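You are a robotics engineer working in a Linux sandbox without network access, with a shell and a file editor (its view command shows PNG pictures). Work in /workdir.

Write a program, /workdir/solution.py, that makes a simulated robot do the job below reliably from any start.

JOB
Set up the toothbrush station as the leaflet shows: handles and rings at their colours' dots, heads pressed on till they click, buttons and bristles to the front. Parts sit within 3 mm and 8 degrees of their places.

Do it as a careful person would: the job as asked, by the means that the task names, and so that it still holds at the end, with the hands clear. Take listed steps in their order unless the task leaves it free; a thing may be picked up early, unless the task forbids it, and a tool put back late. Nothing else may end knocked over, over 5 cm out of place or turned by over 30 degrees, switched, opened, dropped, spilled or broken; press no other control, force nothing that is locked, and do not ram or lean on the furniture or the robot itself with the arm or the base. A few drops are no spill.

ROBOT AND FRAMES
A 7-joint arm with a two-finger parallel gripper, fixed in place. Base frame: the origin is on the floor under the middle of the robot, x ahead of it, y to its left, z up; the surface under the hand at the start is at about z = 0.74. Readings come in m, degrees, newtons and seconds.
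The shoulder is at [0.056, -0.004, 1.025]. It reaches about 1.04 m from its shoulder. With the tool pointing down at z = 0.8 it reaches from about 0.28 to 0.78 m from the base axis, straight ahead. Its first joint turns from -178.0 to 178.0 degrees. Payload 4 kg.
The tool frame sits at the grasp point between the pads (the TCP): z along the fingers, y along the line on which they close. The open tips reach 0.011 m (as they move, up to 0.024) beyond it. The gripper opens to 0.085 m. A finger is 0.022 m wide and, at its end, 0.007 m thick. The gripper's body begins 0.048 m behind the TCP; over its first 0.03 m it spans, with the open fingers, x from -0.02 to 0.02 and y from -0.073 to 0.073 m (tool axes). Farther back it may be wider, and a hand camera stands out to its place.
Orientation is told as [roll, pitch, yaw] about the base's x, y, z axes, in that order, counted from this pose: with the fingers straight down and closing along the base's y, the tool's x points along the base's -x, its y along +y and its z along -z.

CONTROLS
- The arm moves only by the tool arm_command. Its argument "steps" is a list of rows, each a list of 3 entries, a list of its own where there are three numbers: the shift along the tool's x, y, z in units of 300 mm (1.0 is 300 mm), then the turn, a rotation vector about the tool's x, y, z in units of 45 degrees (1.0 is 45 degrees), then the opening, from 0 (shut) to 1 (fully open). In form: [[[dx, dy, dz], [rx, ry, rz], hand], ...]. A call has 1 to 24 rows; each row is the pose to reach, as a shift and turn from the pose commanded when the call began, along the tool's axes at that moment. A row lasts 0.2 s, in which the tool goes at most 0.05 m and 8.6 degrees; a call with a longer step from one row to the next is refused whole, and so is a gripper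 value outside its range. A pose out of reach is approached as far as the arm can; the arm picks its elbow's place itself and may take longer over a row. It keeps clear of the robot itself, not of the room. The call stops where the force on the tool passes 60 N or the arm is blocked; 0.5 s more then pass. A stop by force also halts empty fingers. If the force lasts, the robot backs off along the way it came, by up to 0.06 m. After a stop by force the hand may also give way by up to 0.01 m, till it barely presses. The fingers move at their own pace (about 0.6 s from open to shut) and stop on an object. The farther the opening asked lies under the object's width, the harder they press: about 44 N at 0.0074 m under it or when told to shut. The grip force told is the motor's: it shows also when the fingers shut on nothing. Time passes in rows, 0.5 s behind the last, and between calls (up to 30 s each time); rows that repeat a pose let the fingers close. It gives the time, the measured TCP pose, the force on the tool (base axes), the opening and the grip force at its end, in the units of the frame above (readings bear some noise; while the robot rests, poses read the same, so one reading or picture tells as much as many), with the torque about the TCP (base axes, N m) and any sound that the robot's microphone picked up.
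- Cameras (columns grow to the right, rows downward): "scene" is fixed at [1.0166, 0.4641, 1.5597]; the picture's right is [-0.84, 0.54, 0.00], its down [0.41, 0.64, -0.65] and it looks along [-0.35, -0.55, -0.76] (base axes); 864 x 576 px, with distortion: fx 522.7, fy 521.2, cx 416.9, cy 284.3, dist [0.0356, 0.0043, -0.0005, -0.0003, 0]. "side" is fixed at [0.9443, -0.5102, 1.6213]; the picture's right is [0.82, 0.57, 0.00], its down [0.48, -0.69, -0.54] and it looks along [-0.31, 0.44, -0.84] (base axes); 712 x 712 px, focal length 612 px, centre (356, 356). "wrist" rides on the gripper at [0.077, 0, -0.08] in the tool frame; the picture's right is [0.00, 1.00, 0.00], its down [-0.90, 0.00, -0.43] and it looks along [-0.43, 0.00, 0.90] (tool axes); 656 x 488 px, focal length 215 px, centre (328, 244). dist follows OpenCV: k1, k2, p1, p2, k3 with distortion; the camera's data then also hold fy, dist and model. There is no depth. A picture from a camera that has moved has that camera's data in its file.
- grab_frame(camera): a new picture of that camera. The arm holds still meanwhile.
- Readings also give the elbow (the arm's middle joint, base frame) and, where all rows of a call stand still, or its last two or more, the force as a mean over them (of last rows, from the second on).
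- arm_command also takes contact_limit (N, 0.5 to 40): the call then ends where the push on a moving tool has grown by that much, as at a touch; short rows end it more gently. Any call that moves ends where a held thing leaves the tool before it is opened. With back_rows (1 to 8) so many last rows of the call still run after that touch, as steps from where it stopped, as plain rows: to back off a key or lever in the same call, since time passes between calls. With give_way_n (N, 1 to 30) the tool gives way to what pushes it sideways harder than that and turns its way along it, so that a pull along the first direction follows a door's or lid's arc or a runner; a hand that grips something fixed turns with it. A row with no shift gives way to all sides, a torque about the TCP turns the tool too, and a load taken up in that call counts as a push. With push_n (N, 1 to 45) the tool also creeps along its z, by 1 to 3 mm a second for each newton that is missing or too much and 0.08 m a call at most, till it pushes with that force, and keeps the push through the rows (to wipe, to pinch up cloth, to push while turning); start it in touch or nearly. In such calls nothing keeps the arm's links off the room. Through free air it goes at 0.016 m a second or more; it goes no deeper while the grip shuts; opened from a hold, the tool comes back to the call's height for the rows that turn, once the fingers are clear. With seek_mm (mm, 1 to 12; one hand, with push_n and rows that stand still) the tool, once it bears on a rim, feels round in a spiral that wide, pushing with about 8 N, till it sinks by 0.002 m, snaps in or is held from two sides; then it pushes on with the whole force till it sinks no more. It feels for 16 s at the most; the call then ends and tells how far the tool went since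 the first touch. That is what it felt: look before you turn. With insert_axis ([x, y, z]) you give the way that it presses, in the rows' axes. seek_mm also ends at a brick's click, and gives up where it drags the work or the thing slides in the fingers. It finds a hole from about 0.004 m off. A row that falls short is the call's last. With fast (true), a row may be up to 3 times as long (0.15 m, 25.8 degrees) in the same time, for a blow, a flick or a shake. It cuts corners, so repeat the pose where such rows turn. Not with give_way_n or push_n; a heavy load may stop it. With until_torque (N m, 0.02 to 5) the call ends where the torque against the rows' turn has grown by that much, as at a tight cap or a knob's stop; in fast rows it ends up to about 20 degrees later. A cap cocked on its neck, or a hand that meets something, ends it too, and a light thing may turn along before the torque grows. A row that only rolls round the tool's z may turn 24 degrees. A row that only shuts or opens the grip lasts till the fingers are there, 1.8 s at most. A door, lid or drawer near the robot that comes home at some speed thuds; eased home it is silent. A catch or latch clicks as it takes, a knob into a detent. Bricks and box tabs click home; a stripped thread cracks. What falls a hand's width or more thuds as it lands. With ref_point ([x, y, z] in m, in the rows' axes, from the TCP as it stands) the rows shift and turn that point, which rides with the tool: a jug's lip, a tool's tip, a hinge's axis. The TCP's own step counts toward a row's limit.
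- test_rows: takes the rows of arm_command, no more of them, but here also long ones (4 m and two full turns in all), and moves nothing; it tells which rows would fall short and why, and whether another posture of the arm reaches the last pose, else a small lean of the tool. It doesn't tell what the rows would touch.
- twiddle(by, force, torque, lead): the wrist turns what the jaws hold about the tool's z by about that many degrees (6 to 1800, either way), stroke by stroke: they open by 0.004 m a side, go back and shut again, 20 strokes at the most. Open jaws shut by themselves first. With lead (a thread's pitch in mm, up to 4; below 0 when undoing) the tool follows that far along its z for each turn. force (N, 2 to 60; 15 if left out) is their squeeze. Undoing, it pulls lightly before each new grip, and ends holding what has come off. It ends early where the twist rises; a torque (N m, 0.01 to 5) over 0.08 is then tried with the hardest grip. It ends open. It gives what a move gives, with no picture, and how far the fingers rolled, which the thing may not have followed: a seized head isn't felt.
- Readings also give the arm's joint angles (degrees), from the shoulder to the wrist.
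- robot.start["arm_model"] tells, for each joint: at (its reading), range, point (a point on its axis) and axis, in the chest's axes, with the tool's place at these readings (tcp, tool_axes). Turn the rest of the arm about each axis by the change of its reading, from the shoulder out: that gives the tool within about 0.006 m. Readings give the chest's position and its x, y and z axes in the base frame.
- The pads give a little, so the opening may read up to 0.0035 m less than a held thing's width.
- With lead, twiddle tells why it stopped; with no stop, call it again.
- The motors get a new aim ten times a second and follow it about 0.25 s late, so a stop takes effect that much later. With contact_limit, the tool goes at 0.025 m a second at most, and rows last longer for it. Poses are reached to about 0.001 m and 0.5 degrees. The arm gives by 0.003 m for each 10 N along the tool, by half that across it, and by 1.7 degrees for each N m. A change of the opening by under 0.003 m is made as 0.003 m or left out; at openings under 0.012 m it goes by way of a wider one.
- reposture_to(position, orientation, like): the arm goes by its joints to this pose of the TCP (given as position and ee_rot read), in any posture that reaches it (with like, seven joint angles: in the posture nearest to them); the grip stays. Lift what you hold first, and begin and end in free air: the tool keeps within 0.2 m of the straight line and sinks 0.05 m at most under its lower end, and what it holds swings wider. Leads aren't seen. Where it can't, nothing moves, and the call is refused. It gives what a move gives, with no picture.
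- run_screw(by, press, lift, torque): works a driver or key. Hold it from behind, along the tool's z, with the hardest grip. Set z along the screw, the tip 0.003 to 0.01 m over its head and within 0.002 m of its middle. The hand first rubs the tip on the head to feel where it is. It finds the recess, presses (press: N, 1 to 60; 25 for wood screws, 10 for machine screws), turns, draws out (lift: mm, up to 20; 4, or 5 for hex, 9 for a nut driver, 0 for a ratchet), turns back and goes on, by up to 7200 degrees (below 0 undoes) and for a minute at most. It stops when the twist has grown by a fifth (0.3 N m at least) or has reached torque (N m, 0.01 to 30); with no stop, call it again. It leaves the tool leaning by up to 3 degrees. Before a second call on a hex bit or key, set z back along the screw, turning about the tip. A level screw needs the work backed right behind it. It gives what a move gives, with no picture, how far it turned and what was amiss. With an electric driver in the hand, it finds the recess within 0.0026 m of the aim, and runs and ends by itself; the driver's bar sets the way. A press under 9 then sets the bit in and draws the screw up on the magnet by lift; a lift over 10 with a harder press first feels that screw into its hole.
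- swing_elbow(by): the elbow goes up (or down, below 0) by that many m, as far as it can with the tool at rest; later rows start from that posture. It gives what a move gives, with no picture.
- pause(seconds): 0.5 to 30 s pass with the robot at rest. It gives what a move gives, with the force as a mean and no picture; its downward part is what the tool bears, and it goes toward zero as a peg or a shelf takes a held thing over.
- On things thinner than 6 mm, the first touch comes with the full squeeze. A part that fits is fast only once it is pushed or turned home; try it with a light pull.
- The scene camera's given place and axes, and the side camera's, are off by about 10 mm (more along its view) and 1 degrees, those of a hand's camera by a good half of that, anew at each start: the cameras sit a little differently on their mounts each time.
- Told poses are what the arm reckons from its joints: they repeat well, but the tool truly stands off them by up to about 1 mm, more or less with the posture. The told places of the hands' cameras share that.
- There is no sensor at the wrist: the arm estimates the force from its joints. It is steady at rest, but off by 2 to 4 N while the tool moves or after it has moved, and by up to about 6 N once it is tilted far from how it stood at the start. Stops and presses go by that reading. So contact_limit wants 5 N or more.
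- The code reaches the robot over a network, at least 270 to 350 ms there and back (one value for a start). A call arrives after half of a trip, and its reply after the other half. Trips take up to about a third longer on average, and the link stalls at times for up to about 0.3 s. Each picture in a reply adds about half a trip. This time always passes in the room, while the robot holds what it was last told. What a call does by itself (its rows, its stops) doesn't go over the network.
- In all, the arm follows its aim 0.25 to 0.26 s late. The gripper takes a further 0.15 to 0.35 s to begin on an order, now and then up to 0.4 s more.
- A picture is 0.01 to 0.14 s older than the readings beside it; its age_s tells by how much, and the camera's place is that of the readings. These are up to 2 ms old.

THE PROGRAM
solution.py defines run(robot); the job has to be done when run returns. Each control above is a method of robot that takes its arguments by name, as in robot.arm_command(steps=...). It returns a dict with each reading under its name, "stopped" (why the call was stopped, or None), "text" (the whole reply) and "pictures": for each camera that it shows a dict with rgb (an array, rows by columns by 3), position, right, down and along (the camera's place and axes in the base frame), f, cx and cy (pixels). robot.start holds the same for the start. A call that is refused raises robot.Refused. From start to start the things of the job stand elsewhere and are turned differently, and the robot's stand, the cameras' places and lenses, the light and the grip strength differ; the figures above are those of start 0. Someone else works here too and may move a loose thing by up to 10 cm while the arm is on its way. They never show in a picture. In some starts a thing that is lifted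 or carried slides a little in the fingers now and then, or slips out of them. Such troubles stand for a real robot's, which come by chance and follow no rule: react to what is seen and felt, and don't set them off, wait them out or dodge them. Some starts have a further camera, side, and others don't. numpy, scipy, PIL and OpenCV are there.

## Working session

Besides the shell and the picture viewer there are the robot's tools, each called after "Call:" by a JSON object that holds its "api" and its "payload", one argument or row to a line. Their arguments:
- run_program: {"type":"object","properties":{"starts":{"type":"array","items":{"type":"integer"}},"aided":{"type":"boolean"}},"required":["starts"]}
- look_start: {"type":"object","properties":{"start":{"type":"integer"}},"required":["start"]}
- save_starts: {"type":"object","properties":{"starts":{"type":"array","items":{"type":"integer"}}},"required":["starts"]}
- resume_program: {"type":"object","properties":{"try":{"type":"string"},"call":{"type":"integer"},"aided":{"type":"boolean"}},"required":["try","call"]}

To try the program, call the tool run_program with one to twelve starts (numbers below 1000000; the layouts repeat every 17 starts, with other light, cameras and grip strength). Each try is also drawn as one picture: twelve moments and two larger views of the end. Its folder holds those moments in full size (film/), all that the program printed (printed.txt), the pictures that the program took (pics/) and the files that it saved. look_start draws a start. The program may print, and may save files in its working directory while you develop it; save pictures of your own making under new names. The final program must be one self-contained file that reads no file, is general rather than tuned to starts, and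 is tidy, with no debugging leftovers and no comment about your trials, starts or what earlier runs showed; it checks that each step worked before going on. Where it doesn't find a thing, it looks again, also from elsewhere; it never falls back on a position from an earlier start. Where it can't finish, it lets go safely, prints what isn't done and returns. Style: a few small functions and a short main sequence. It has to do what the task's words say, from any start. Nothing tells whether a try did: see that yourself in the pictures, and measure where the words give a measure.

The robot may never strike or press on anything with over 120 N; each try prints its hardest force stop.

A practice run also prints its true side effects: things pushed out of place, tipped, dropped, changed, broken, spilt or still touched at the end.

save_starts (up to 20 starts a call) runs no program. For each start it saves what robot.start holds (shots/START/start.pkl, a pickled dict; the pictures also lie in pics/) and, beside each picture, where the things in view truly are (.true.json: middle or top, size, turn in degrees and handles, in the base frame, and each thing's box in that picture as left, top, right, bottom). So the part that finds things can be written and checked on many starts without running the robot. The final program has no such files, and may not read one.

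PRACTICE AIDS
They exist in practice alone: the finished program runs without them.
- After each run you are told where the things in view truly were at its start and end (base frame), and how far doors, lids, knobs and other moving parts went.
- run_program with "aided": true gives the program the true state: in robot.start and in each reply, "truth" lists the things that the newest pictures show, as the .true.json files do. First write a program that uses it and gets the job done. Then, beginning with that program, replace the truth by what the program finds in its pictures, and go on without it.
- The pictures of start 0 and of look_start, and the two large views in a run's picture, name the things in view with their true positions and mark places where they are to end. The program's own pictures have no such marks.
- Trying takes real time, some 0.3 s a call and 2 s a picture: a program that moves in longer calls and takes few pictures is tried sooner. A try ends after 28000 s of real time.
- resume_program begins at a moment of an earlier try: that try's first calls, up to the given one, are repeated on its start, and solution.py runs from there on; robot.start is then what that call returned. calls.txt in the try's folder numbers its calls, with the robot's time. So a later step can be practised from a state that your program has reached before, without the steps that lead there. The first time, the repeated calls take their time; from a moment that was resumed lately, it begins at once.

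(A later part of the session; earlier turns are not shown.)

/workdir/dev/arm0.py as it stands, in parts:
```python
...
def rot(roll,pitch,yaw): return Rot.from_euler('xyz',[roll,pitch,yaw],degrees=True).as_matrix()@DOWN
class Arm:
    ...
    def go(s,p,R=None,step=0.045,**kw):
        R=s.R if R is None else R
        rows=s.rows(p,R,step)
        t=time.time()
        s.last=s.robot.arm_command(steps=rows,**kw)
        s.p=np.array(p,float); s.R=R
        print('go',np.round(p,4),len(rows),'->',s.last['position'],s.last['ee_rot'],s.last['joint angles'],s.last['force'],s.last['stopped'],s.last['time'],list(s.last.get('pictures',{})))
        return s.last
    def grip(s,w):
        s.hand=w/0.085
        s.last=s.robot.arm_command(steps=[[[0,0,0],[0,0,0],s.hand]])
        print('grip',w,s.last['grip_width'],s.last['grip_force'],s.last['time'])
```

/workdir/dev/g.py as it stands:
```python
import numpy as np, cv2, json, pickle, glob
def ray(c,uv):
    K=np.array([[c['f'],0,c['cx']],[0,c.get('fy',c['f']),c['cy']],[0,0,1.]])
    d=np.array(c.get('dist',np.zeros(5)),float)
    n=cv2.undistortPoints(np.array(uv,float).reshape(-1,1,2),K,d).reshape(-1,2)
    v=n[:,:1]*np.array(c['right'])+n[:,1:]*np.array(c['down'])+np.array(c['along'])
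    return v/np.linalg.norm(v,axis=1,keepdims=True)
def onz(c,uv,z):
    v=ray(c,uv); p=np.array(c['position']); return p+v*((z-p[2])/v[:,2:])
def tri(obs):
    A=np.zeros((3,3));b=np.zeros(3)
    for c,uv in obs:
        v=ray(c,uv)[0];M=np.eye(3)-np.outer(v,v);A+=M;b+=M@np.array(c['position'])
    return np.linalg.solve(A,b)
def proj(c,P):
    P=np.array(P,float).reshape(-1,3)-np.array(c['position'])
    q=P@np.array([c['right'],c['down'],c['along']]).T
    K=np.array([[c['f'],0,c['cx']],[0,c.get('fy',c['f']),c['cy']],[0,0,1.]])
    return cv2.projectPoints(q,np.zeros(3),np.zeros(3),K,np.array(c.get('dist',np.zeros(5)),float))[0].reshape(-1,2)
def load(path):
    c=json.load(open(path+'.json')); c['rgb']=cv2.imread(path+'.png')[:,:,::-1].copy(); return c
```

```bash
cd /workdir; ls runs/002_start0 runs/002_start0/pics; head -42 runs/002_start0/printed.txt; cat runs/002_start0/calls.txt | cut -c1-150 | head -8; python3 -c "
import cv2,glob,numpy as np
fs=sorted(glob.glob('runs/002_start0/pics/*wrist.png'))
ims=[cv2.imread(f) for f in fs]
print(fs)
cv2.imwrite('v/a.png',np.vstack([np.hstack(ims[i:i+2]) for i in (1,3,5)]))
"
```

```text
runs/002_start0:
calls.txt
film
film.png
pics
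printed.txt
solution.py

runs/002_start0/pics:
000_scene.json
000_scene.png
000_side.json
000_side.png
000_wrist.json
000_wrist.png
005_wrist.json
005_wrist.png
007_wrist.json
007_wrist.png
009_wrist.json
009_wrist.png
012_wrist.json
012_wrist.png
014_wrist.json
014_wrist.png
016_wrist.json
016_wrist.png
020_wrist.json
020_wrist.png
023_wrist.json
023_wrist.png
026_wrist.json
026_wrist.png
030_wrist.json
030_wrist.png
033_wrist.json
033_wrist.png
035_wrist.json
035_wrist.png
039_wrist.json
039_wrist.png
041_wrist.json
041_wrist.png
go [ 0.45 -0.2   1.12] 4 -> [0.45, -0.2001, 1.12] [-0.1, 0.0, 0.0] [-28.7, 17.2, -2.0, 72.4, 0.7, 90.4, -153.2] [-2.7, 0.4, -0.1] None 1.7 []
time: 1.7
position: [0.45, -0.2001, 1.12]
ee_rot: [-0.1, 0.0, 0.0]
force: [-2.7, 0.4, -0.1]
ft_torque: [-0.13, -0.39, 0.05]
grip_width: 0.0853
grip_force: 0.1
joint angles: [-28.7, 17.2, -2.0, 72.4, 0.7, 90.4, -153.2]
elbow: [0.1661, -0.0641, 1.4272]
joints allow a turn about the tool's z of: [20.0, -360.0]
chest position: [-0.0001, -0.0, 1.0249]
chest axes: [[1.0, 0.0001, 0.0], [-0.0001, 1.0, 0.0], [0.0, 0.0, 1.0]]
go [ 0.52 -0.1   1.12] 12 -> [0.5206, -0.0998, 1.1199] [0.2, 0.2, 90.2] [-24.7, 23.6, -21.1, 64.7, 8.5, 93.3, -84.2] [-0.9, 0.5, -0.1] None 5.0 []
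go [ 0.6  -0.02  1.1 ] 12 -> [0.6001, -0.0194, 1.0993] [0.1, -0.3, 179.0] [-18.4, 37.6, -39.9, 50.3, 23.3, 98.7, -12.4] [-2.3, -0.2, -0.4] None 8.2 []
taken dict_keys(['stopped', 'text', 'taken', 'pictures'])
go [ 0.62 -0.02  0.95] 4 -> [0.6201, -0.0201, 0.9507] [0.1, 0.1, 179.9] [-20.8, 43.7, -38.5, 68.4, 26.4, 76.2, -15.9] [-2.4, 1.1, 0.0] None 10.4 []
go [ 0.62 -0.02  0.85] 3 -> [0.62, -0.0201, 0.8497] [0.1, 0.2, 179.9] [-20.6, 49.7, -35.9, 77.0, 30.3, 62.7, -19.5] [-1.6, 0.1, -1.4] None 12.6 []
go [0.56 0.12 0.86] 4 -> [0.5603, 0.1195, 0.86] [0.0, 29.9, 179.8] [24.3, 28.3, 7.2, 119.9, 58.7, 6.9, -76.0] [-1.0, 0.5, 0.1] None 15.4 []
go [0.56 0.02 0.86] 3 -> [0.5596, 0.0202, 0.8605] [0.0, 29.9, 180.0] [5.0, 26.6, 2.4, 123.3, 62.2, 0.6, -65.3] [0.0, 0.7, -1.2] None 17.4 []
go [ 0.56 -0.08  0.86] 3 -> [0.5599, -0.0795, 0.8605] [-0.1, 30.1, 179.9] [-28.4, 29.3, -20.3, 121.3, 65.9, 3.4, -52.0] [0.5, 0.1, -1.9] None 19.3 []
go [ 0.62 -0.02  1.  ] 4 -> [0.62, -0.0192, 1.0001] [0.0, 0.0, -179.9] [-15.5, 39.4, -28.0, 62.5, 17.5, 81.9, -9.2] [-0.1, 0.4, -1.4] None 22.8 []
go [ 0.68 -0.32  0.96] 7 -> [0.6777, -0.3191, 0.9589] [0.1, 0.5, -179.9] [-28.4, 70.0, -40.0, 4.0, 39.0, 106.5, 25.8] [0.1, 1.0, -0.3] None 26.4 []
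go [ 0.66 -0.32  0.86] 3 -> [0.6601, -0.3199, 0.8603] [-0.1, 0.1, -179.9] [-38.5, 66.3, -40.6, 37.3, 36.7, 84.1, 15.2] [-1.8, -1.0, -0.6] None 28.6 []
go [ 0.66 -0.32  0.96] 3 -> [0.6604, -0.3189, 0.9601] [-0.2, 0.2, -179.8] [-33.9, 63.8, -39.3, 20.8, 34.9, 99.4, 20.9] [-1.1, -0.1, -1.0] None 30.6 []
go [ 0.582 -0.278  0.96 ] 2 -> [0.5816, -0.2781, 0.9599] [0.0, 0.2, -179.9] [-46.7, 49.1, -44.9, 59.0, 32.5, 82.8, 9.2] [-1.9, -1.2, -0.8] None 32.2 []
go [ 0.582 -0.278  1.   ] 1 -> [0.5816, -0.2779, 1.0006] [-0.1, 0.2, -179.9] [-45.4, 47.6, -44.7, 53.2, 31.2, 88.9, 11.1] [-1.4, -0.9, -2.0] None 33.8 []
go [0.66 0.25 1.  ] 12 -> [0.6604, 0.2504, 1.0001] [0.0, 0.1, -180.0] [14.2, 56.9, -38.9, 29.4, 32.3, 98.9, -32.4] [-0.9, -0.3, -1.7] None 37.2 []
go [0.66 0.25 0.9 ] 3 -> [0.6606, 0.2494, 0.9006] [0.1, 0.0, -180.0] [9.9, 59.4, -40.1, 45.6, 34.0, 83.5, -37.5] [-0.5, 1.3, 0.1] None 39.2 []
go [0.7   0.223 0.85 ] 2 -> [0.7005, 0.2227, 0.8491] [0.0, -0.2, -180.0] [8.9, 66.2, -38.3, 38.9, 34.8, 82.3, -32.0] [-1.1, -0.3, -0.1] None 41.0 []
go [0.627 0.223 0.87 ] 2 -> [0.6273, 0.2225, 0.8697] [0.0, 0.1, 180.0] [4.3, 55.5, -40.8, 62.3, 34.3, 73.1, -41.5] [-1.5, 0.7, -2.3] None 43.0 []
grip 0.03 0.0304 0.0 44.8
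grip 0.0 0.0 35.1 47.0
go [0.627 0.223 1.   ] 3 -> [0.6276, 0.2228, 0.9989] [0.0, -0.1, -180.0] [6.8, 50.2, -42.7, 47.1, 31.4, 91.4, -36.6] [-1.3, 1.2, -0.1] None 49.7 []
would fall short: row 14, 15, 16 (row 14: joint 4 at its end (1 is at the shoulder); short by 0.035 m and 0.0 degrees; no clear posture reaches the last pose from here; it does with the tool turned by [0.0, -30.0, 0.0] degrees about the base axes)
every row is in reach
would fall short: row 6, 7, 8 (row 6: joint 4 at its end (1 is at the shoulder); short by 0.008 m and 0.0 degrees; no clear posture reaches the last pose from here; it does with the tool turned by [21.0, -21.0, 0.0] degrees about the base axes)
1 1.7 s arm_command
2 5.0 s arm_command
3 8.2 s arm_command
4 8.6 s grab_frame
5 10.4 s arm_command
6 10.7 s grab_frame
7 12.6 s arm_command
8 12.9 s grab_frame
['runs/002_start0/pics/000_wrist.png', 'runs/002_start0/pics/005_wrist.png', 'runs/002_start0/pics/007_wrist.png', 'runs/002_start0/pics/009_wrist.png', 'runs/002_start0/pics/012_wrist.png', 'runs/002_start0/pics/014_wrist.png', 'runs/002_start0/pics/016_wrist.png', 'runs/002_start0/pics/020_wrist.png', 'runs/002_start0/pics/023_wrist.png', 'runs/002_start0/pics/026_wrist.png', 'runs/002_start0/pics/030_wrist.png', 'runs/002_start0/pics/033_wrist.png', 'runs/002_start0/pics/035_wrist.png', 'runs/002_start0/pics/039_wrist.png', 'runs/002_start0/pics/041_wrist.png']
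```

View /workdir/v/a.png

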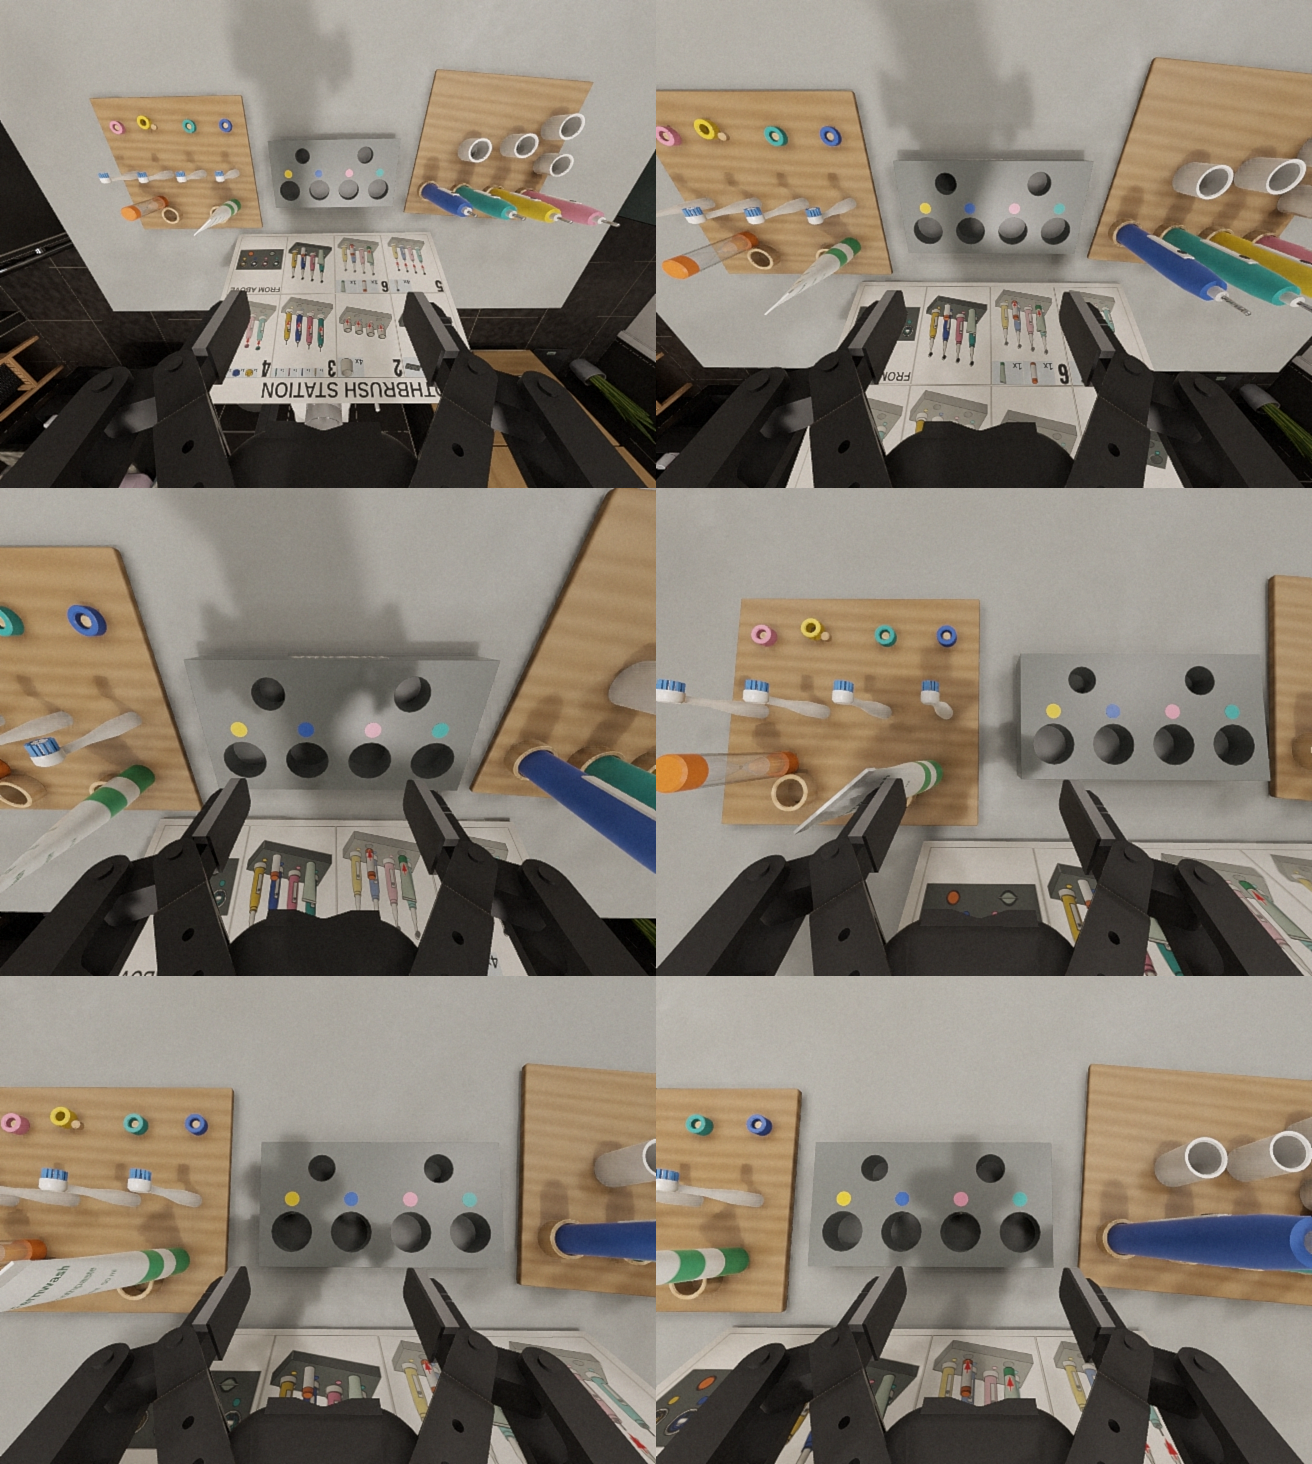

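```bash
cd /workdir; python3 -c "
import cv2,glob,numpy as np
fs=sorted(glob.glob('runs/002_start0/pics/*wrist.png'))
ims=[cv2.imread(f) for f in fs]
cv2.imwrite('v/a.png',np.vstack([np.hstack(ims[i:i+2]) for i in (7,9,11,13)]))
"; cat runs/002_start0/pics/009_wrist.json
```

```text
{"position": [0.6973, -0.0189, 0.9297], "right": [-0.001, -1.0, 0.0004], "down": [-0.9034, 0.001, 0.4288], "along": [-0.4288, -0.0, -0.9034], "f": 214.8, "cx": 328.0, "cy": 244.0, "age_s": 0.09}
```

View /workdir/v/a.png

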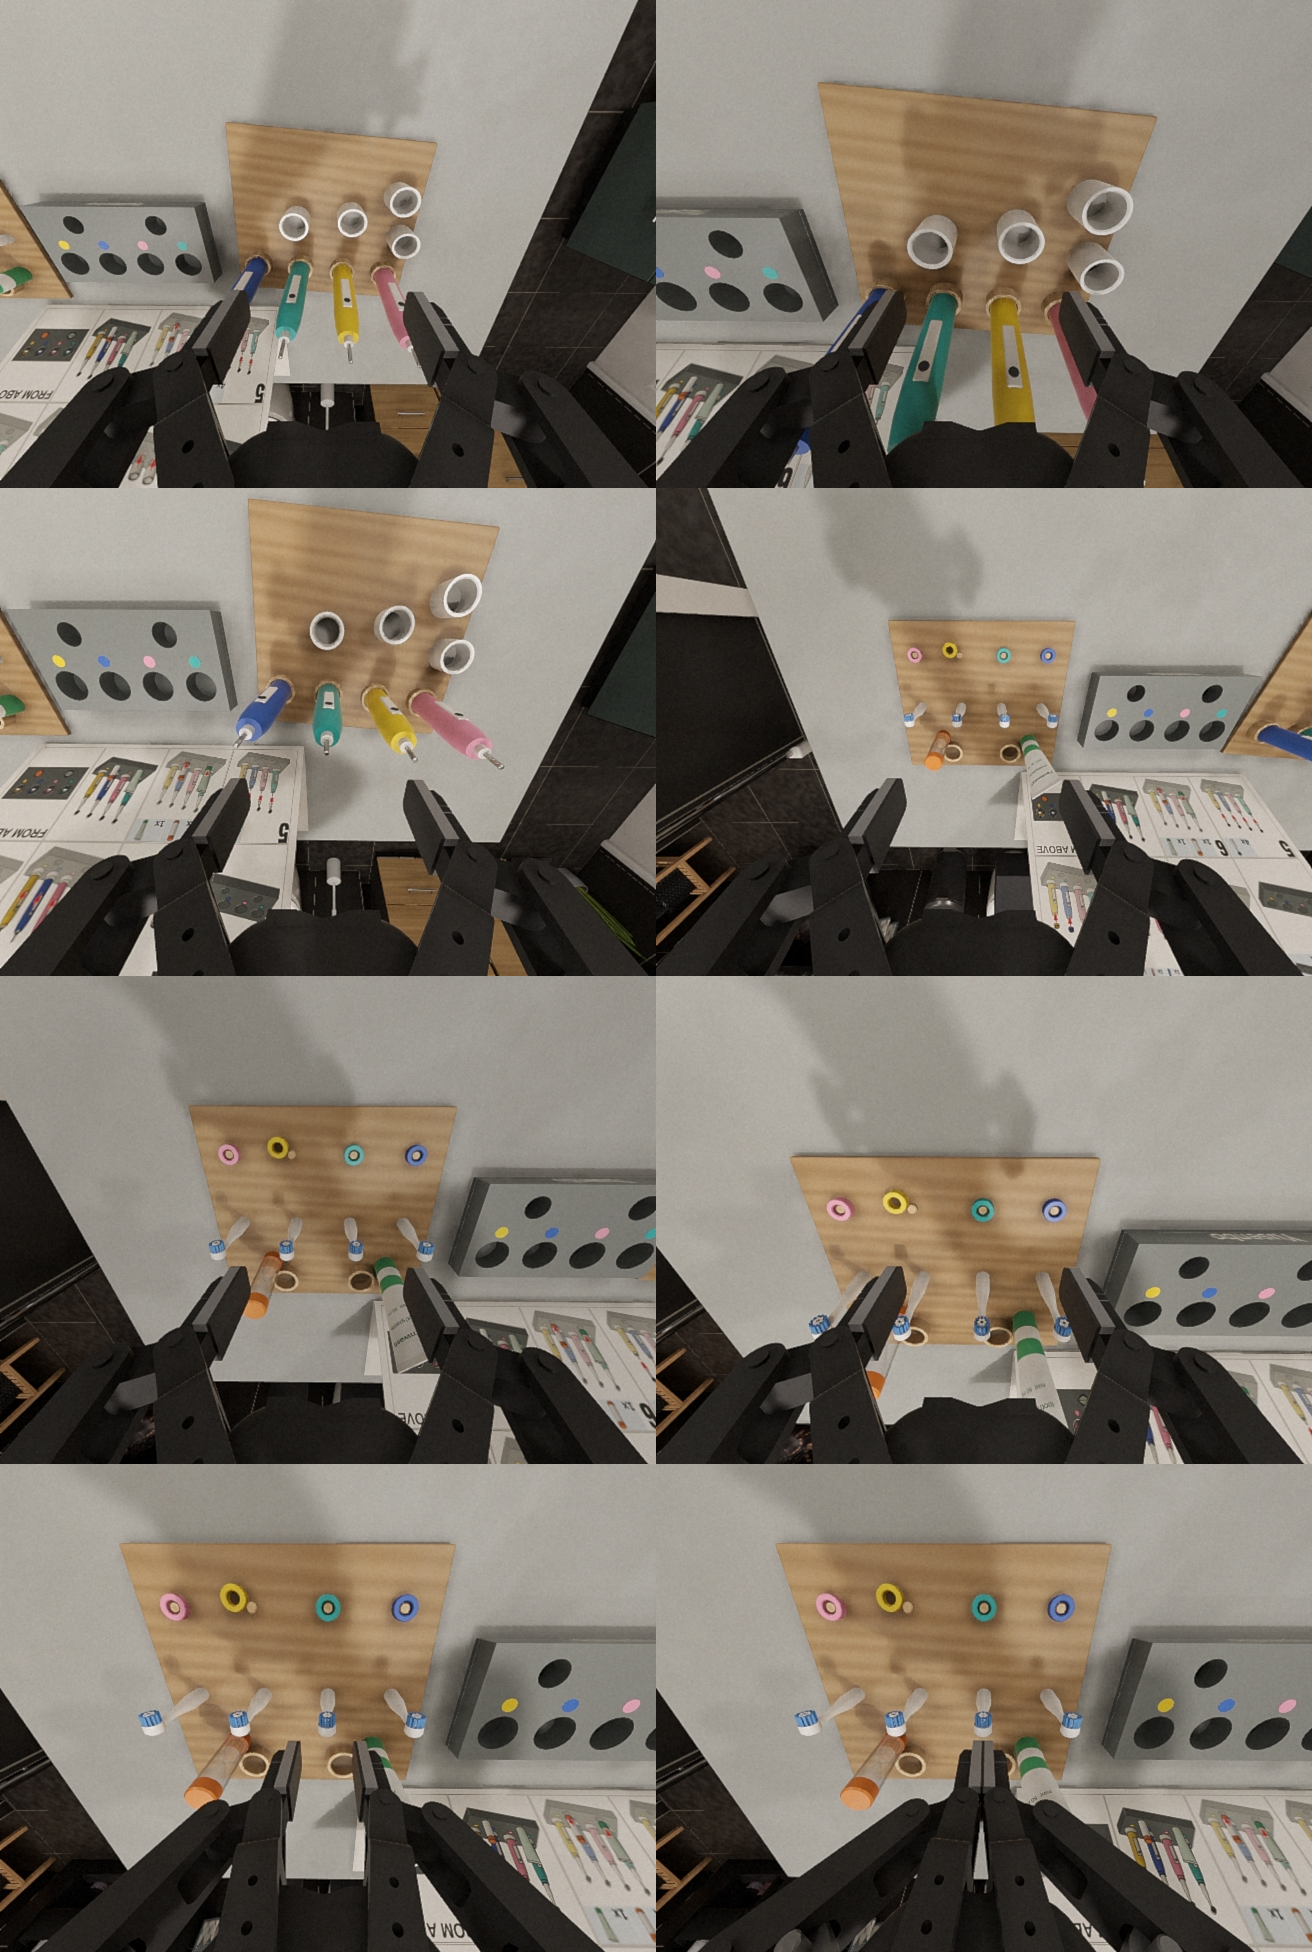

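```bash
cd /workdir
cat dev/arm0.py > solution.py; cat >> solution.py <<'EOF'
import pickle
def run(robot):
    a=Arm(robot); log=[]
    def shot(tag,cams=('wrist',)):
        for c in cams:
            p=robot.grab_frame(camera=c)['pictures'][c]
            log.append((tag,c,p,a.last['position'],a.last['ee_rot'],a.last['joint angles'],a.last['grip_width']))
    a.go([0.53,-0.1,1.10])
    a.last=robot.swing_elbow(by=0.3); print(a.last['text'])
    a.go([0.55,-0.05,1.10],rot(0,0,90))
    a.go([0.57,-0.02,1.05],rot(0,0,179))
    a.last=robot.swing_elbow(by=0.3); print(a.last['text'])
    for yaw,pitch,z in [(180,0,1.0),(180,0,0.93),(180,0,0.86),(180,25,0.86),(180,-20,0.9),(120,0,0.95),(90,0,0.95),(90,20,0.95),(180,0,0.96),(240,0,0.95),(270,0,0.95),(270,20,0.95),(180,0,0.96)]:
        a.go([0.57,-0.02,z],rot(0,pitch,yaw)); shot('base')
    # leaflet
    a.go([0.50,-0.02,0.9],rot(0,-30,180)); shot('leaf')
    a.go([0.48,0.06,0.87],rot(0,-30,180)); shot('leaf')
    a.go([0.48,-0.06,0.87],rot(0,-30,180)); shot('leaf')
    a.go([0.57,-0.02,1.0],rot(0,0,180))
    # handle
    a.go([0.51,-0.411,1.0]); 
    for z,pitch in [(0.94,0),(0.90,0),(0.885,-20),(0.885,-40)]:
        a.go([0.51,-0.411,z],rot(0,pitch,180)); shot('handle')
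    a.go([0.51,-0.411,0.95],rot(0,0,180))
    a.go([0.51,-0.411,0.95],rot(0,0,90))
    for z,pitch in [(0.90,0),(0.885,-20),(0.885,-40)]:
        a.go([0.51,-0.411,z],rot(0,pitch,90)); shot('handle')
    a.go([0.51,-0.411,1.0],rot(0,0,180))
    a.go([0.64,-0.213,0.95]); shot('cup')
    a.go([0.64,-0.213,0.80]); shot('cup')
    a.go([0.64,-0.213,1.0])
    a.go([0.577,0.159,1.0]); a.grip(0.04)
    for z,pitch in [(0.85,0),(0.81,0),(0.80,-20),(0.80,-40)]:
        a.go([0.577,0.159,z],rot(0,pitch,180)); shot('head')
    a.go([0.577,0.159,0.87],rot(0,0,180))
    a.go([0.655,0.159,0.87]); a.go([0.655,0.159,0.80]); shot('ring')
    a.go([0.655,0.159,0.785],rot(0,-20,180)); shot('ring')
    a.go([0.655,0.159,1.0],rot(0,0,180))
    a.go([0.70,0.2,0.95]); a.grip(0.085); shot('hand',('scene','side','wrist'))
    a.go([0.70,0.2,0.95],rot(0,0,230)); shot('hand',('scene','side'))
    a.grip(0.02); shot('hand',('scene','wrist'))
    a.go([0.70,0.2,0.95],rot(0,0,140)); shot('hand',('scene',))
    pickle.dump(log,open('log.pkl','wb'))
EOF
```

```text
(no output)
```

Call:
{"api": "run_program", "payload": {
  "starts": [1]
}}

```text
start 1: the program ran to its end; ended at 126 s after 91 calls; force stops 0; side effects: none; picture: runs/003_start1/film.png
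truly, at the start (base frame, m): drip cup middle [0.603, -0.42, 0.766], turned -172.0 degrees; teal brush handle middle [0.51, -0.283, 0.829], turned 90.0 degrees; teal marker ring middle [0.655, 0.223, 0.752], turned 90.0 degrees; drip cup middle [0.689, -0.41, 0.766], turned 90.0 degrees; pink brush handle middle [0.51, -0.411, 0.829], turned 90.0 degrees; pink marker ring middle [0.655, 0.351, 0.752], turned 90.0 degrees; drip cup middle [0.64, -0.213, 0.766], turned 19.0 degrees; blue brush handle middle [0.51, -0.219, 0.829], turned 90.0 degrees; blue marker ring middle [0.655, 0.159, 0.752], turned 90.0 degrees; drip cup middle [0.578, -0.353, 0.766], turned -83.0 degrees; yellow brush handle middle [0.51, -0.347, 0.829], turned 90.0 degrees; yellow marker ring middle [0.655, 0.287, 0.752], turned 90.0 degrees; mint toothpaste tube middle [0.471, 0.276, 0.811], turned 27.0 degrees; sand timer middle [0.535, 0.286, 0.79], turned 107.0 degrees; brush head middle [0.577, 0.159, 0.784], turned 90.0 degrees; brush head middle [0.577, 0.223, 0.784], turned 90.0 degrees
truly, at the end (base frame, m): drip cup middle [0.603, -0.42, 0.766], turned -172.0 degrees; teal brush handle middle [0.51, -0.283, 0.829], turned 90.0 degrees; teal marker ring middle [0.655, 0.223, 0.752], turned 90.0 degrees; drip cup middle [0.689, -0.41, 0.766], turned 90.0 degrees; pink brush handle middle [0.51, -0.411, 0.829], turned 90.0 degrees; pink marker ring middle [0.655, 0.351, 0.752], turned 90.0 degrees; drip cup middle [0.665, -0.3, 0.766], turned 25.0 degrees; blue brush handle middle [0.51, -0.219, 0.829], turned 90.0 degrees; blue marker ring middle [0.655, 0.159, 0.752], turned 90.0 degrees; drip cup middle [0.578, -0.353, 0.766], turned -83.0 degrees; yellow brush handle middle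 [0.51, -0.347, 0.829], turned 90.0 degrees; yellow marker ring middle [0.655, 0.287, 0.752], turned 90.0 degrees; mint toothpaste tube middle [0.471, 0.276, 0.811], turned 27.0 degrees; sand timer middle [0.535, 0.286, 0.79], turned 107.0 degrees; brush head middle [0.577, 0.159, 0.784], turned 90.0 degrees; brush head middle [0.577, 0.223, 0.784], turned 90.0 degrees
5.3, -12.2, 68.5, -1.8, 68.1, 46.8] [0.7, -0.4, -0.5] None 80.0 []
go [ 0.64  -0.213  0.95 ] 6 -> [0.6212, -0.2127, 0.9761] [0.2, 12.4, -179.8] [-29.2, 35.0, -10.6, 72.6, 1.9, 61.1, 20.5] [0.3, 0.3, -0.3] None 82.8 []
go [ 0.64  -0.213  0.8  ] 4 -> [0.6537, -0.2119, 0.829] [0.2, 12.4, -179.8] [-26.7, 47.9, -8.8, 77.1, 3.1, 43.8, 19.6] [0.6, -0.3, 0.2] None 85.7 []
go [ 0.64  -0.213  1.   ] 5 -> [0.611, -0.2121, 1.0242] [0.2, 12.5, -179.8] [-29.3, 31.9, -10.1, 68.9, 1.0, 67.8, 21.1] [1.2, 0.5, -0.4] None 88.1 []
go [0.577 0.159 1.   ] 9 -> [0.5486, 0.1607, 1.0102] [0.4, 12.4, -179.8] [11.4, 22.5, -13.7, 87.1, 12.1, 60.1, -28.5] [0.6, -0.4, -0.4] None 90.7 []
grip 0.04 0.0405 0.1 92.4
go [0.577 0.159 0.85 ] 4 -> [0.581, 0.1594, 0.8635] [0.2, 12.4, -179.7] [12.9, 35.7, -9.9, 94.8, 16.2, 39.3, -31.7] [-0.4, 0.1, -0.1] None 94.0 []
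go [0.577 0.159 0.81 ] 1 -> [0.5898, 0.16, 0.8246] [0.2, 12.4, -179.7] [13.6, 40.1, -8.4, 95.1, 17.2, 34.5, -32.6] [0.1, 0.2, 1.0] None 95.6 []
go [0.577 0.159 0.8  ] 3 -> [0.5917, 0.1595, 0.8151] [0.1, -7.8, 179.9] [8.6, 52.4, -14.0, 70.2, 9.6, 66.1, -22.5] [0.7, 1.0, -0.3] None 97.6 []
go [0.577 0.159 0.8  ] 3 -> [0.5916, 0.1603, 0.8147] [0.4, -27.6, 179.8] [9.6, 69.7, -14.2, 37.0, 5.6, 100.7, -18.1] [-0.5, -0.1, 0.2] None 99.6 []
go [0.577 0.159 0.87 ] 5 -> [0.5765, 0.1588, 0.8828] [0.2, 12.3, -179.9] [10.4, 34.1, -13.8, 94.3, 18.3, 42.3, -33.5] [0.4, -0.6, 0.3] None 102.1 []
go [0.655 0.159 0.87 ] 2 -> [0.6529, 0.1598, 0.8983] [0.2, 11.9, -179.9] [9.0, 41.5, -14.2, 76.3, 16.8, 52.8, -27.7] [0.7, -0.1, 0.6] None 103.4 []
go [0.655 0.159 0.8  ] 2 -> [0.6678, 0.1599, 0.8299] [0.2, 12.2, -179.9] [9.9, 47.9, -12.2, 77.5, 18.2, 44.9, -28.8] [0.1, -0.2, 0.4] None 105.4 []
go [0.655 0.159 0.785] 3 -> [0.6715, 0.1605, 0.8165] [0.0, -7.6, -179.9] [10.6, 62.9, -9.4, 45.3, 6.5, 79.6, -16.9] [1.2, -0.7, 1.1] None 107.4 []
go [0.655 0.159 1.   ] 5 -> [0.6253, 0.1605, 1.0257] [0.3, 12.2, -179.9] [13.2, 31.3, -8.3, 69.4, 9.4, 68.3, -22.4] [-0.2, -0.1, 0.4] None 109.8 []
go [0.7  0.2  0.95] 2 -> [0.6799, 0.2015, 0.9872] [0.3, 12.1, -179.8] [16.7, 42.1, -7.3, 57.0, 10.2, 70.2, -24.1] [0.2, -0.1, 0.0] None 111.8 []
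grip 0.085 0.0851 0.1 114.1
go [0.7  0.2  0.95] 7 -> [0.6795, 0.2013, 0.9873] [9.7, 7.7, -129.2] [12.3, 42.8, -17.5, 57.2, 18.0, 70.7, 21.6] [0.1, 0.2, 0.4] None 118.1 []
grip 0.02 0.02 0.0 121.0
go [0.7  0.2  0.95] 12 -> [0.6798, 0.2013, 0.9874] [-7.9, 9.4, 139.6] [20.0, 41.6, 0.4, 57.5, 4.1, 69.5, -60.5] [0.3, 0.8, -0.1] None 125.4 []
```

```bash
cd /workdir; grep -v "^chest\|^ft_\|^grip_" runs/003_start1/printed.txt | cut -c1-330 | head -56
```

```text
go [ 0.53 -0.1   1.1 ] 2 -> [0.53, -0.0992, 1.1006] [-0.1, -0.1, 0.0] [13.3, 26.1, 43.8, 68.4, -17.7, 91.9, -153.2] [-0.3, 0.6, -0.3] None 1.1 []
time: 2.6
position: [0.5299, -0.1, 1.0999]
ee_rot: [0.0, 0.0, 0.0]
force: [0.4, 0.0, 0.3]
joint angles: [7.0, 24.5, 32.3, 68.0, -12.8, 90.8, -157.3]
elbow: [0.237, 0.0148, 1.406]
out of reach, approached as far as the arm can: row 1
go [ 0.55 -0.05  1.1 ] 12 -> [0.5499, -0.05, 1.1] [0.3, 0.1, 90.0] [1.6, 25.3, 13.2, 64.3, -5.5, 91.2, -79.8] [-0.2, -0.7, -0.2] None 5.9 []
go [ 0.57 -0.02  1.05] 12 -> [0.5699, -0.0203, 1.049] [0.0, -0.1, 179.0] [-5.6, 28.4, -5.5, 68.4, 2.6, 83.3, -0.6] [0.3, 0.1, 0.1] None 9.2 []
time: 10.3
position: [0.5698, -0.02, 1.0495]
ee_rot: [-0.1, 0.0, 178.9]
force: [-0.4, -0.1, 0.3]
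joint angles: [-5.6, 28.3, -5.5, 68.5, 2.5, 83.3, -0.7]
elbow: [0.258, -0.0251, 1.3959]
out of reach, approached as far as the arm can: row 1
go [ 0.57 -0.02  1.  ] 2 -> [0.57, -0.0199, 1.0004] [-0.1, 0.0, -179.9] [-5.8, 29.7, -5.6, 75.4, 2.8, 75.0, 0.2] [-1.0, 0.6, 0.8] None 11.7 []
go [ 0.57 -0.02  0.93] 2 -> [0.5704, -0.0199, 0.9311] [-0.1, 0.0, -179.8] [-5.7, 33.1, -5.4, 83.0, 3.2, 64.1, 0.0] [0.3, 0.4, 0.9] None 13.4 []
go [ 0.57 -0.02  0.86] 2 -> [0.5709, -0.0201, 0.8605] [-0.1, -0.1, -179.8] [-6.3, 38.3, -6.3, 88.3, 4.8, 53.7, -1.3] [1.3, 0.3, 0.7] None 15.3 []
go [ 0.57 -0.02  0.86] 4 -> [0.5697, -0.0198, 0.86] [0.1, 24.9, -180.0] [-6.8, 28.2, -5.0, 116.4, 6.4, 10.7, -3.1] [0.4, -1.1, -1.0] None 17.4 []
go [ 0.57 -0.02  0.9 ] 6 -> [0.5699, -0.0195, 0.9007] [-0.2, -19.9, -179.9] [-4.3, 49.7, -5.2, 60.2, 3.9, 90.2, -0.4] [1.1, -0.1, -0.3] None 20.3 []
go [ 0.57 -0.02  0.95] 8 -> [0.5692, -0.0203, 0.9503] [-0.2, -0.1, 120.0] [3.1, 31.5, 9.2, 81.9, -5.4, 66.9, -53.1] [0.9, -1.2, -0.6] None 23.3 []
go [ 0.57 -0.02  0.95] 4 -> [0.5697, -0.0201, 0.9499] [0.1, 0.2, 89.8] [7.9, 32.0, 16.8, 81.8, -9.3, 67.6, -80.2] [-0.6, -0.1, -0.6] None 25.5 []
go [ 0.57 -0.02  0.95] 3 -> [0.5704, -0.0205, 0.9502] [-0.2, 19.8, 89.8] [23.9, 34.6, 24.5, 82.4, 6.7, 66.7, -96.1] [0.8, -1.4, 1.0] None 27.5 []
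go [ 0.57 -0.02  0.96] 12 -> [0.5699, -0.0202, 0.9602] [-0.2, 0.0, -180.0] [-5.4, 31.4, -4.6, 80.2, 2.4, 68.5, 0.6] [-0.1, 0.3, 0.4] None 31.4 []
go [ 0.57 -0.02  0.95] 8 -> [0.5702, -0.0197, 0.9502] [0.1, 0.0, -120.0] [-14.6, 33.5, -20.6, 80.8, 12.2, 67.8, 52.6] [0.9, -0.8, 0.0] None 34.4 []
go [ 0.57 -0.02  0.95] 4 -> [0.5699, -0.0196, 0.9505] [0.2, 0.0, -89.8] [-18.8, 34.6, -27.9, 80.8, 16.6, 68.4, 79.1] [0.5, -0.1, 0.1] None 36.6 []
go [ 0.57 -0.02  0.95] 3 -> [0.5698, -0.0194, 0.9497] [-0.1, 19.9, -89.8] [-33.7, 39.7, -35.9, 78.8, 2.3, 69.0, 93.6] [-0.2, 0.4, -0.8] None 38.5 []
go [ 0.57 -0.02  0.96] 12 -> [0.5696, -0.0195, 0.9594] [0.0, 0.1, -179.8] [-5.6, 31.3, -5.3, 80.5, 3.0, 68.2, 0.1] [-0.6, 0.5, 0.1] None 42.3 []
go [ 0.5  -0.02  0.9 ] 4 -> [0.5002, -0.0196, 0.9009] [0.2, -29.8, 179.9] [-3.8, 47.9, -3.8, 68.1, 3.2, 93.8, -0.2] [-0.1, 0.7, -0.1] None 44.5 []
go [0.48 0.06 0.87] 2 -> [0.4806, 0.0593, 0.8704] [0.1, -29.9, 180.0] [3.0, 48.2, -5.2, 74.2, 0.2, 87.4, -7.7] [-0.5, 0.3, 0.2] None 47.0 []
go [ 0.48 -0.06  0.87] 3 -> [0.4796, -0.0595, 0.8702] [0.1, -30.0, -180.0] [-7.4, 48.0, -2.7, 74.5, 4.7, 87.5, 3.6] [-0.2, 0.9, 0.0] None 49.8 []
go [ 0.57 -0.02  1.  ] 4 -> [0.5695, -0.0203, 0.9995] [0.0, 0.1, 179.9] [-5.2, 29.5, -4.6, 75.8, 2.4, 74.7, 0.4] [0.6, 0.5, 0.2] None 52.7 []
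go [ 0.51  -0.411  1.   ] 9 -> [0.5095, -0.4115, 0.9988] [-0.2, 0.1, 179.9] [-43.4, 44.7, -1.8, 48.2, 1.1, 87.2, 42.0] [0.6, 0.2, 1.2] None 55.4 []
go [ 0.51  -0.411  0.94 ] 2 -> [0.5099, -0.4121, 0.9402] [0.1, 0.1, 179.9] [-43.4, 46.0, -1.7, 56.5, 1.3, 77.4, 41.7] [0.6, -1.7, 1.5] None 56.7 []
go [ 0.51  -0.411  0.9  ] 1 -> [0.5107, -0.4106, 0.9003] [0.1, 0.1, 179.9] [-43.3, 47.6, -1.7, 60.7, 1.3, 71.5, 41.6] [1.1, -0.4, 0.6] None 59.0 []
go [ 0.51  -0.411  0.885] 3 -> [0.5104, -0.4115, 0.8861] [0.0, -19.7, -180.0] [-35.6, 63.8, 4.3, 32.1, 8.2, 99.7, 38.4] [0.2, 0.0, 0.3] None 61.2 []
go [ 0.51  -0.411  0.885] 3 -> [0.5092, -0.4106, 0.8855] [0.3, -27.7, 179.9] [-33.3, 75.4, 19.3, 9.2, -0.5, 117.4, 41.7] [0.2, -0.3, 1.3] None 63.3 []
go [ 0.51  -0.411  0.95 ] 5 -> [0.4953, -0.4103, 0.9488] [0.2, 12.3, -179.8] [-44.2, 37.4, 7.3, 72.7, -15.4, 62.7, 56.0] [1.1, 1.0, -0.6] None 66.2 []
go [ 0.51  -0.411  0.95 ] 12 -> [0.4955, -0.4101, 0.9481] [-12.3, 0.3, 89.9] [-33.3, 38.9, 27.4, 73.5, -29.3, 65.9, -24.9] [0.5, 0.2, 0.1] None 69.5 []
go [ 0.51  -0.411  0.9  ] 2 -> [0.5062, -0.4102, 0.8993] [-12.3, 0.3, 90.1] [-33.3, 42.5, 25.9, 76.0, -31.1, 60.0, -23.3] [0.0, 0.0, 0.4] None 70.8 []
go [ 0.51  -0.411  0.885] 3 -> [0.5091, -0.4102, 0.8842] [-13.2, -19.4, 94.4] [-45.8, 55.7, 19.1, 53.3, -36.3, 86.1, -22.4] [0.1, -0.4, 0.8] None 73.5 []
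go [ 0.51  -0.411  0.885] 3 -> [0.5089, -0.4103, 0.8831] [-15.8, -38.7, 100.2] [-57.2, 79.3, -4.8, 8.7, -28.9, 118.1, -38.1] [-0.4, 0.9, -1.5] None 76.0 []
go [ 0.51  -0.411  1.   ] 13 -> [0.4848, -0.4102, 0.9965] [0.2, 12.3, -179.7] [-55.4, 35.3, -12.2, 68.5, -1.8, 68.1, 46.8] [0.7, -0.4, -0.5] None 80.0 []
go [ 0.64  -0.213  0.95 ] 6 -> [0.6212, -0.2127, 0.9761] [0.2, 12.4, -179.8] [-29.2, 35.0, -10.6, 72.6, 1.9, 61.1, 20.5] [0.3, 0.3, -0.3] None 82.8 []
go [ 0.64  -0.213  0.8  ] 4 -> [0.6537, -0.2119, 0.829] [0.2, 12.4, -179.8] [-26.7, 47.9, -8.8, 77.1, 3.1, 43.8, 19.6] [0.6, -0.3, 0.2] None 85.7 []
go [ 0.64  -0.213  1.   ] 5 -> [0.611, -0.2121, 1.0242] [0.2, 12.5, -179.8] [-29.3, 31.9, -10.1, 68.9, 1.0, 67.8, 21.1] [1.2, 0.5, -0.4] None 88.1 []
go [0.577 0.159 1.   ] 9 -> [0.5486, 0.1607, 1.0102] [0.4, 12.4, -179.8] [11.4, 22.5, -13.7, 87.1, 12.1, 60.1, -28.5] [0.6, -0.4, -0.4] None 90.7 []
grip 0.04 0.0405 0.1 92.4
go [0.577 0.159 0.85 ] 4 -> [0.581, 0.1594, 0.8635] [0.2, 12.4, -179.7] [12.9, 35.7, -9.9, 94.8, 16.2, 39.3, -31.7] [-0.4, 0.1, -0.1] None 94.0 []
go [0.577 0.159 0.81 ] 1 -> [0.5898, 0.16, 0.8246] [0.2, 12.4, -179.7] [13.6, 40.1, -8.4, 95.1, 17.2, 34.5, -32.6] [0.1, 0.2, 1.0] None 95.6 []
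go [0.577 0.159 0.8  ] 3 -> [0.5917, 0.1595, 0.8151] [0.1, -7.8, 179.9] [8.6, 52.4, -14.0, 70.2, 9.6, 66.1, -22.5] [0.7, 1.0, -0.3] None 97.6 []
go [0.577 0.159 0.8  ] 3 -> [0.5916, 0.1603, 0.8147] [0.4, -27.6, 179.8] [9.6, 69.7, -14.2, 37.0, 5.6, 100.7, -18.1] [-0.5, -0.1, 0.2] None 99.6 []
go [0.577 0.159 0.87 ] 5 -> [0.5765, 0.1588, 0.8828] [0.2, 12.3, -179.9] [10.4, 34.1, -13.8, 94.3, 18.3, 42.3, -33.5] [0.4, -0.6, 0.3] None 102.1 []
go [0.655 0.159 0.87 ] 2 -> [0.6529, 0.1598, 0.8983] [0.2, 11.9, -179.9] [9.0, 41.5, -14.2, 76.3, 16.8, 52.8, -27.7] [0.7, -0.1, 0.6] None 103.4 []
```

```bash
cd /workdir; python3 -c "
import cv2,pickle,numpy as np
log=pickle.load(open('runs/003_start1/log.pkl','rb'))
for i,l in enumerate(log): print(i,l[0],l[1],end='; ')
ims=[cv2.resize(l[2]['rgb'][::-1,::-1,::-1][100:,100:-100],None,fx=2,fy=2,interpolation=cv2.INTER_CUBIC) for l in log if l[0]=='leaf']
h=[cv2.resize(l[2]['rgb'][::-1,::-1,::-1][:388,100:-100],None,fx=2,fy=2,interpolation=cv2.INTER_CUBIC) for l in log if l[0]=='handle']
cv2.imwrite('v/a.png',np.vstack([np.hstack(ims[1:]),np.hstack([h[2],h[3]])]))
"
```

```text
0 base wrist; 1 base wrist; 2 base wrist; 3 base wrist; 4 base wrist; 5 base wrist; 6 base wrist; 7 base wrist; 8 base wrist; 9 base wrist; 10 base wrist; 11 base wrist; 12 base wrist; 13 leaf wrist; 14 leaf wrist; 15 leaf wrist; 16 handle wrist; 17 handle wrist; 18 handle wrist; 19 handle wrist; 20 handle wrist; 21 handle wrist; 22 handle wrist; 23 cup wrist; 24 cup wrist; 25 head wrist; 26 head wrist; 27 head wrist; 28 head wrist; 29 ring wrist; 30 ring wrist; 31 hand scene; 32 hand side; 33 hand wrist; 34 hand scene; 35 hand side; 36 hand scene; 37 hand wrist; 38 hand scene; 
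```

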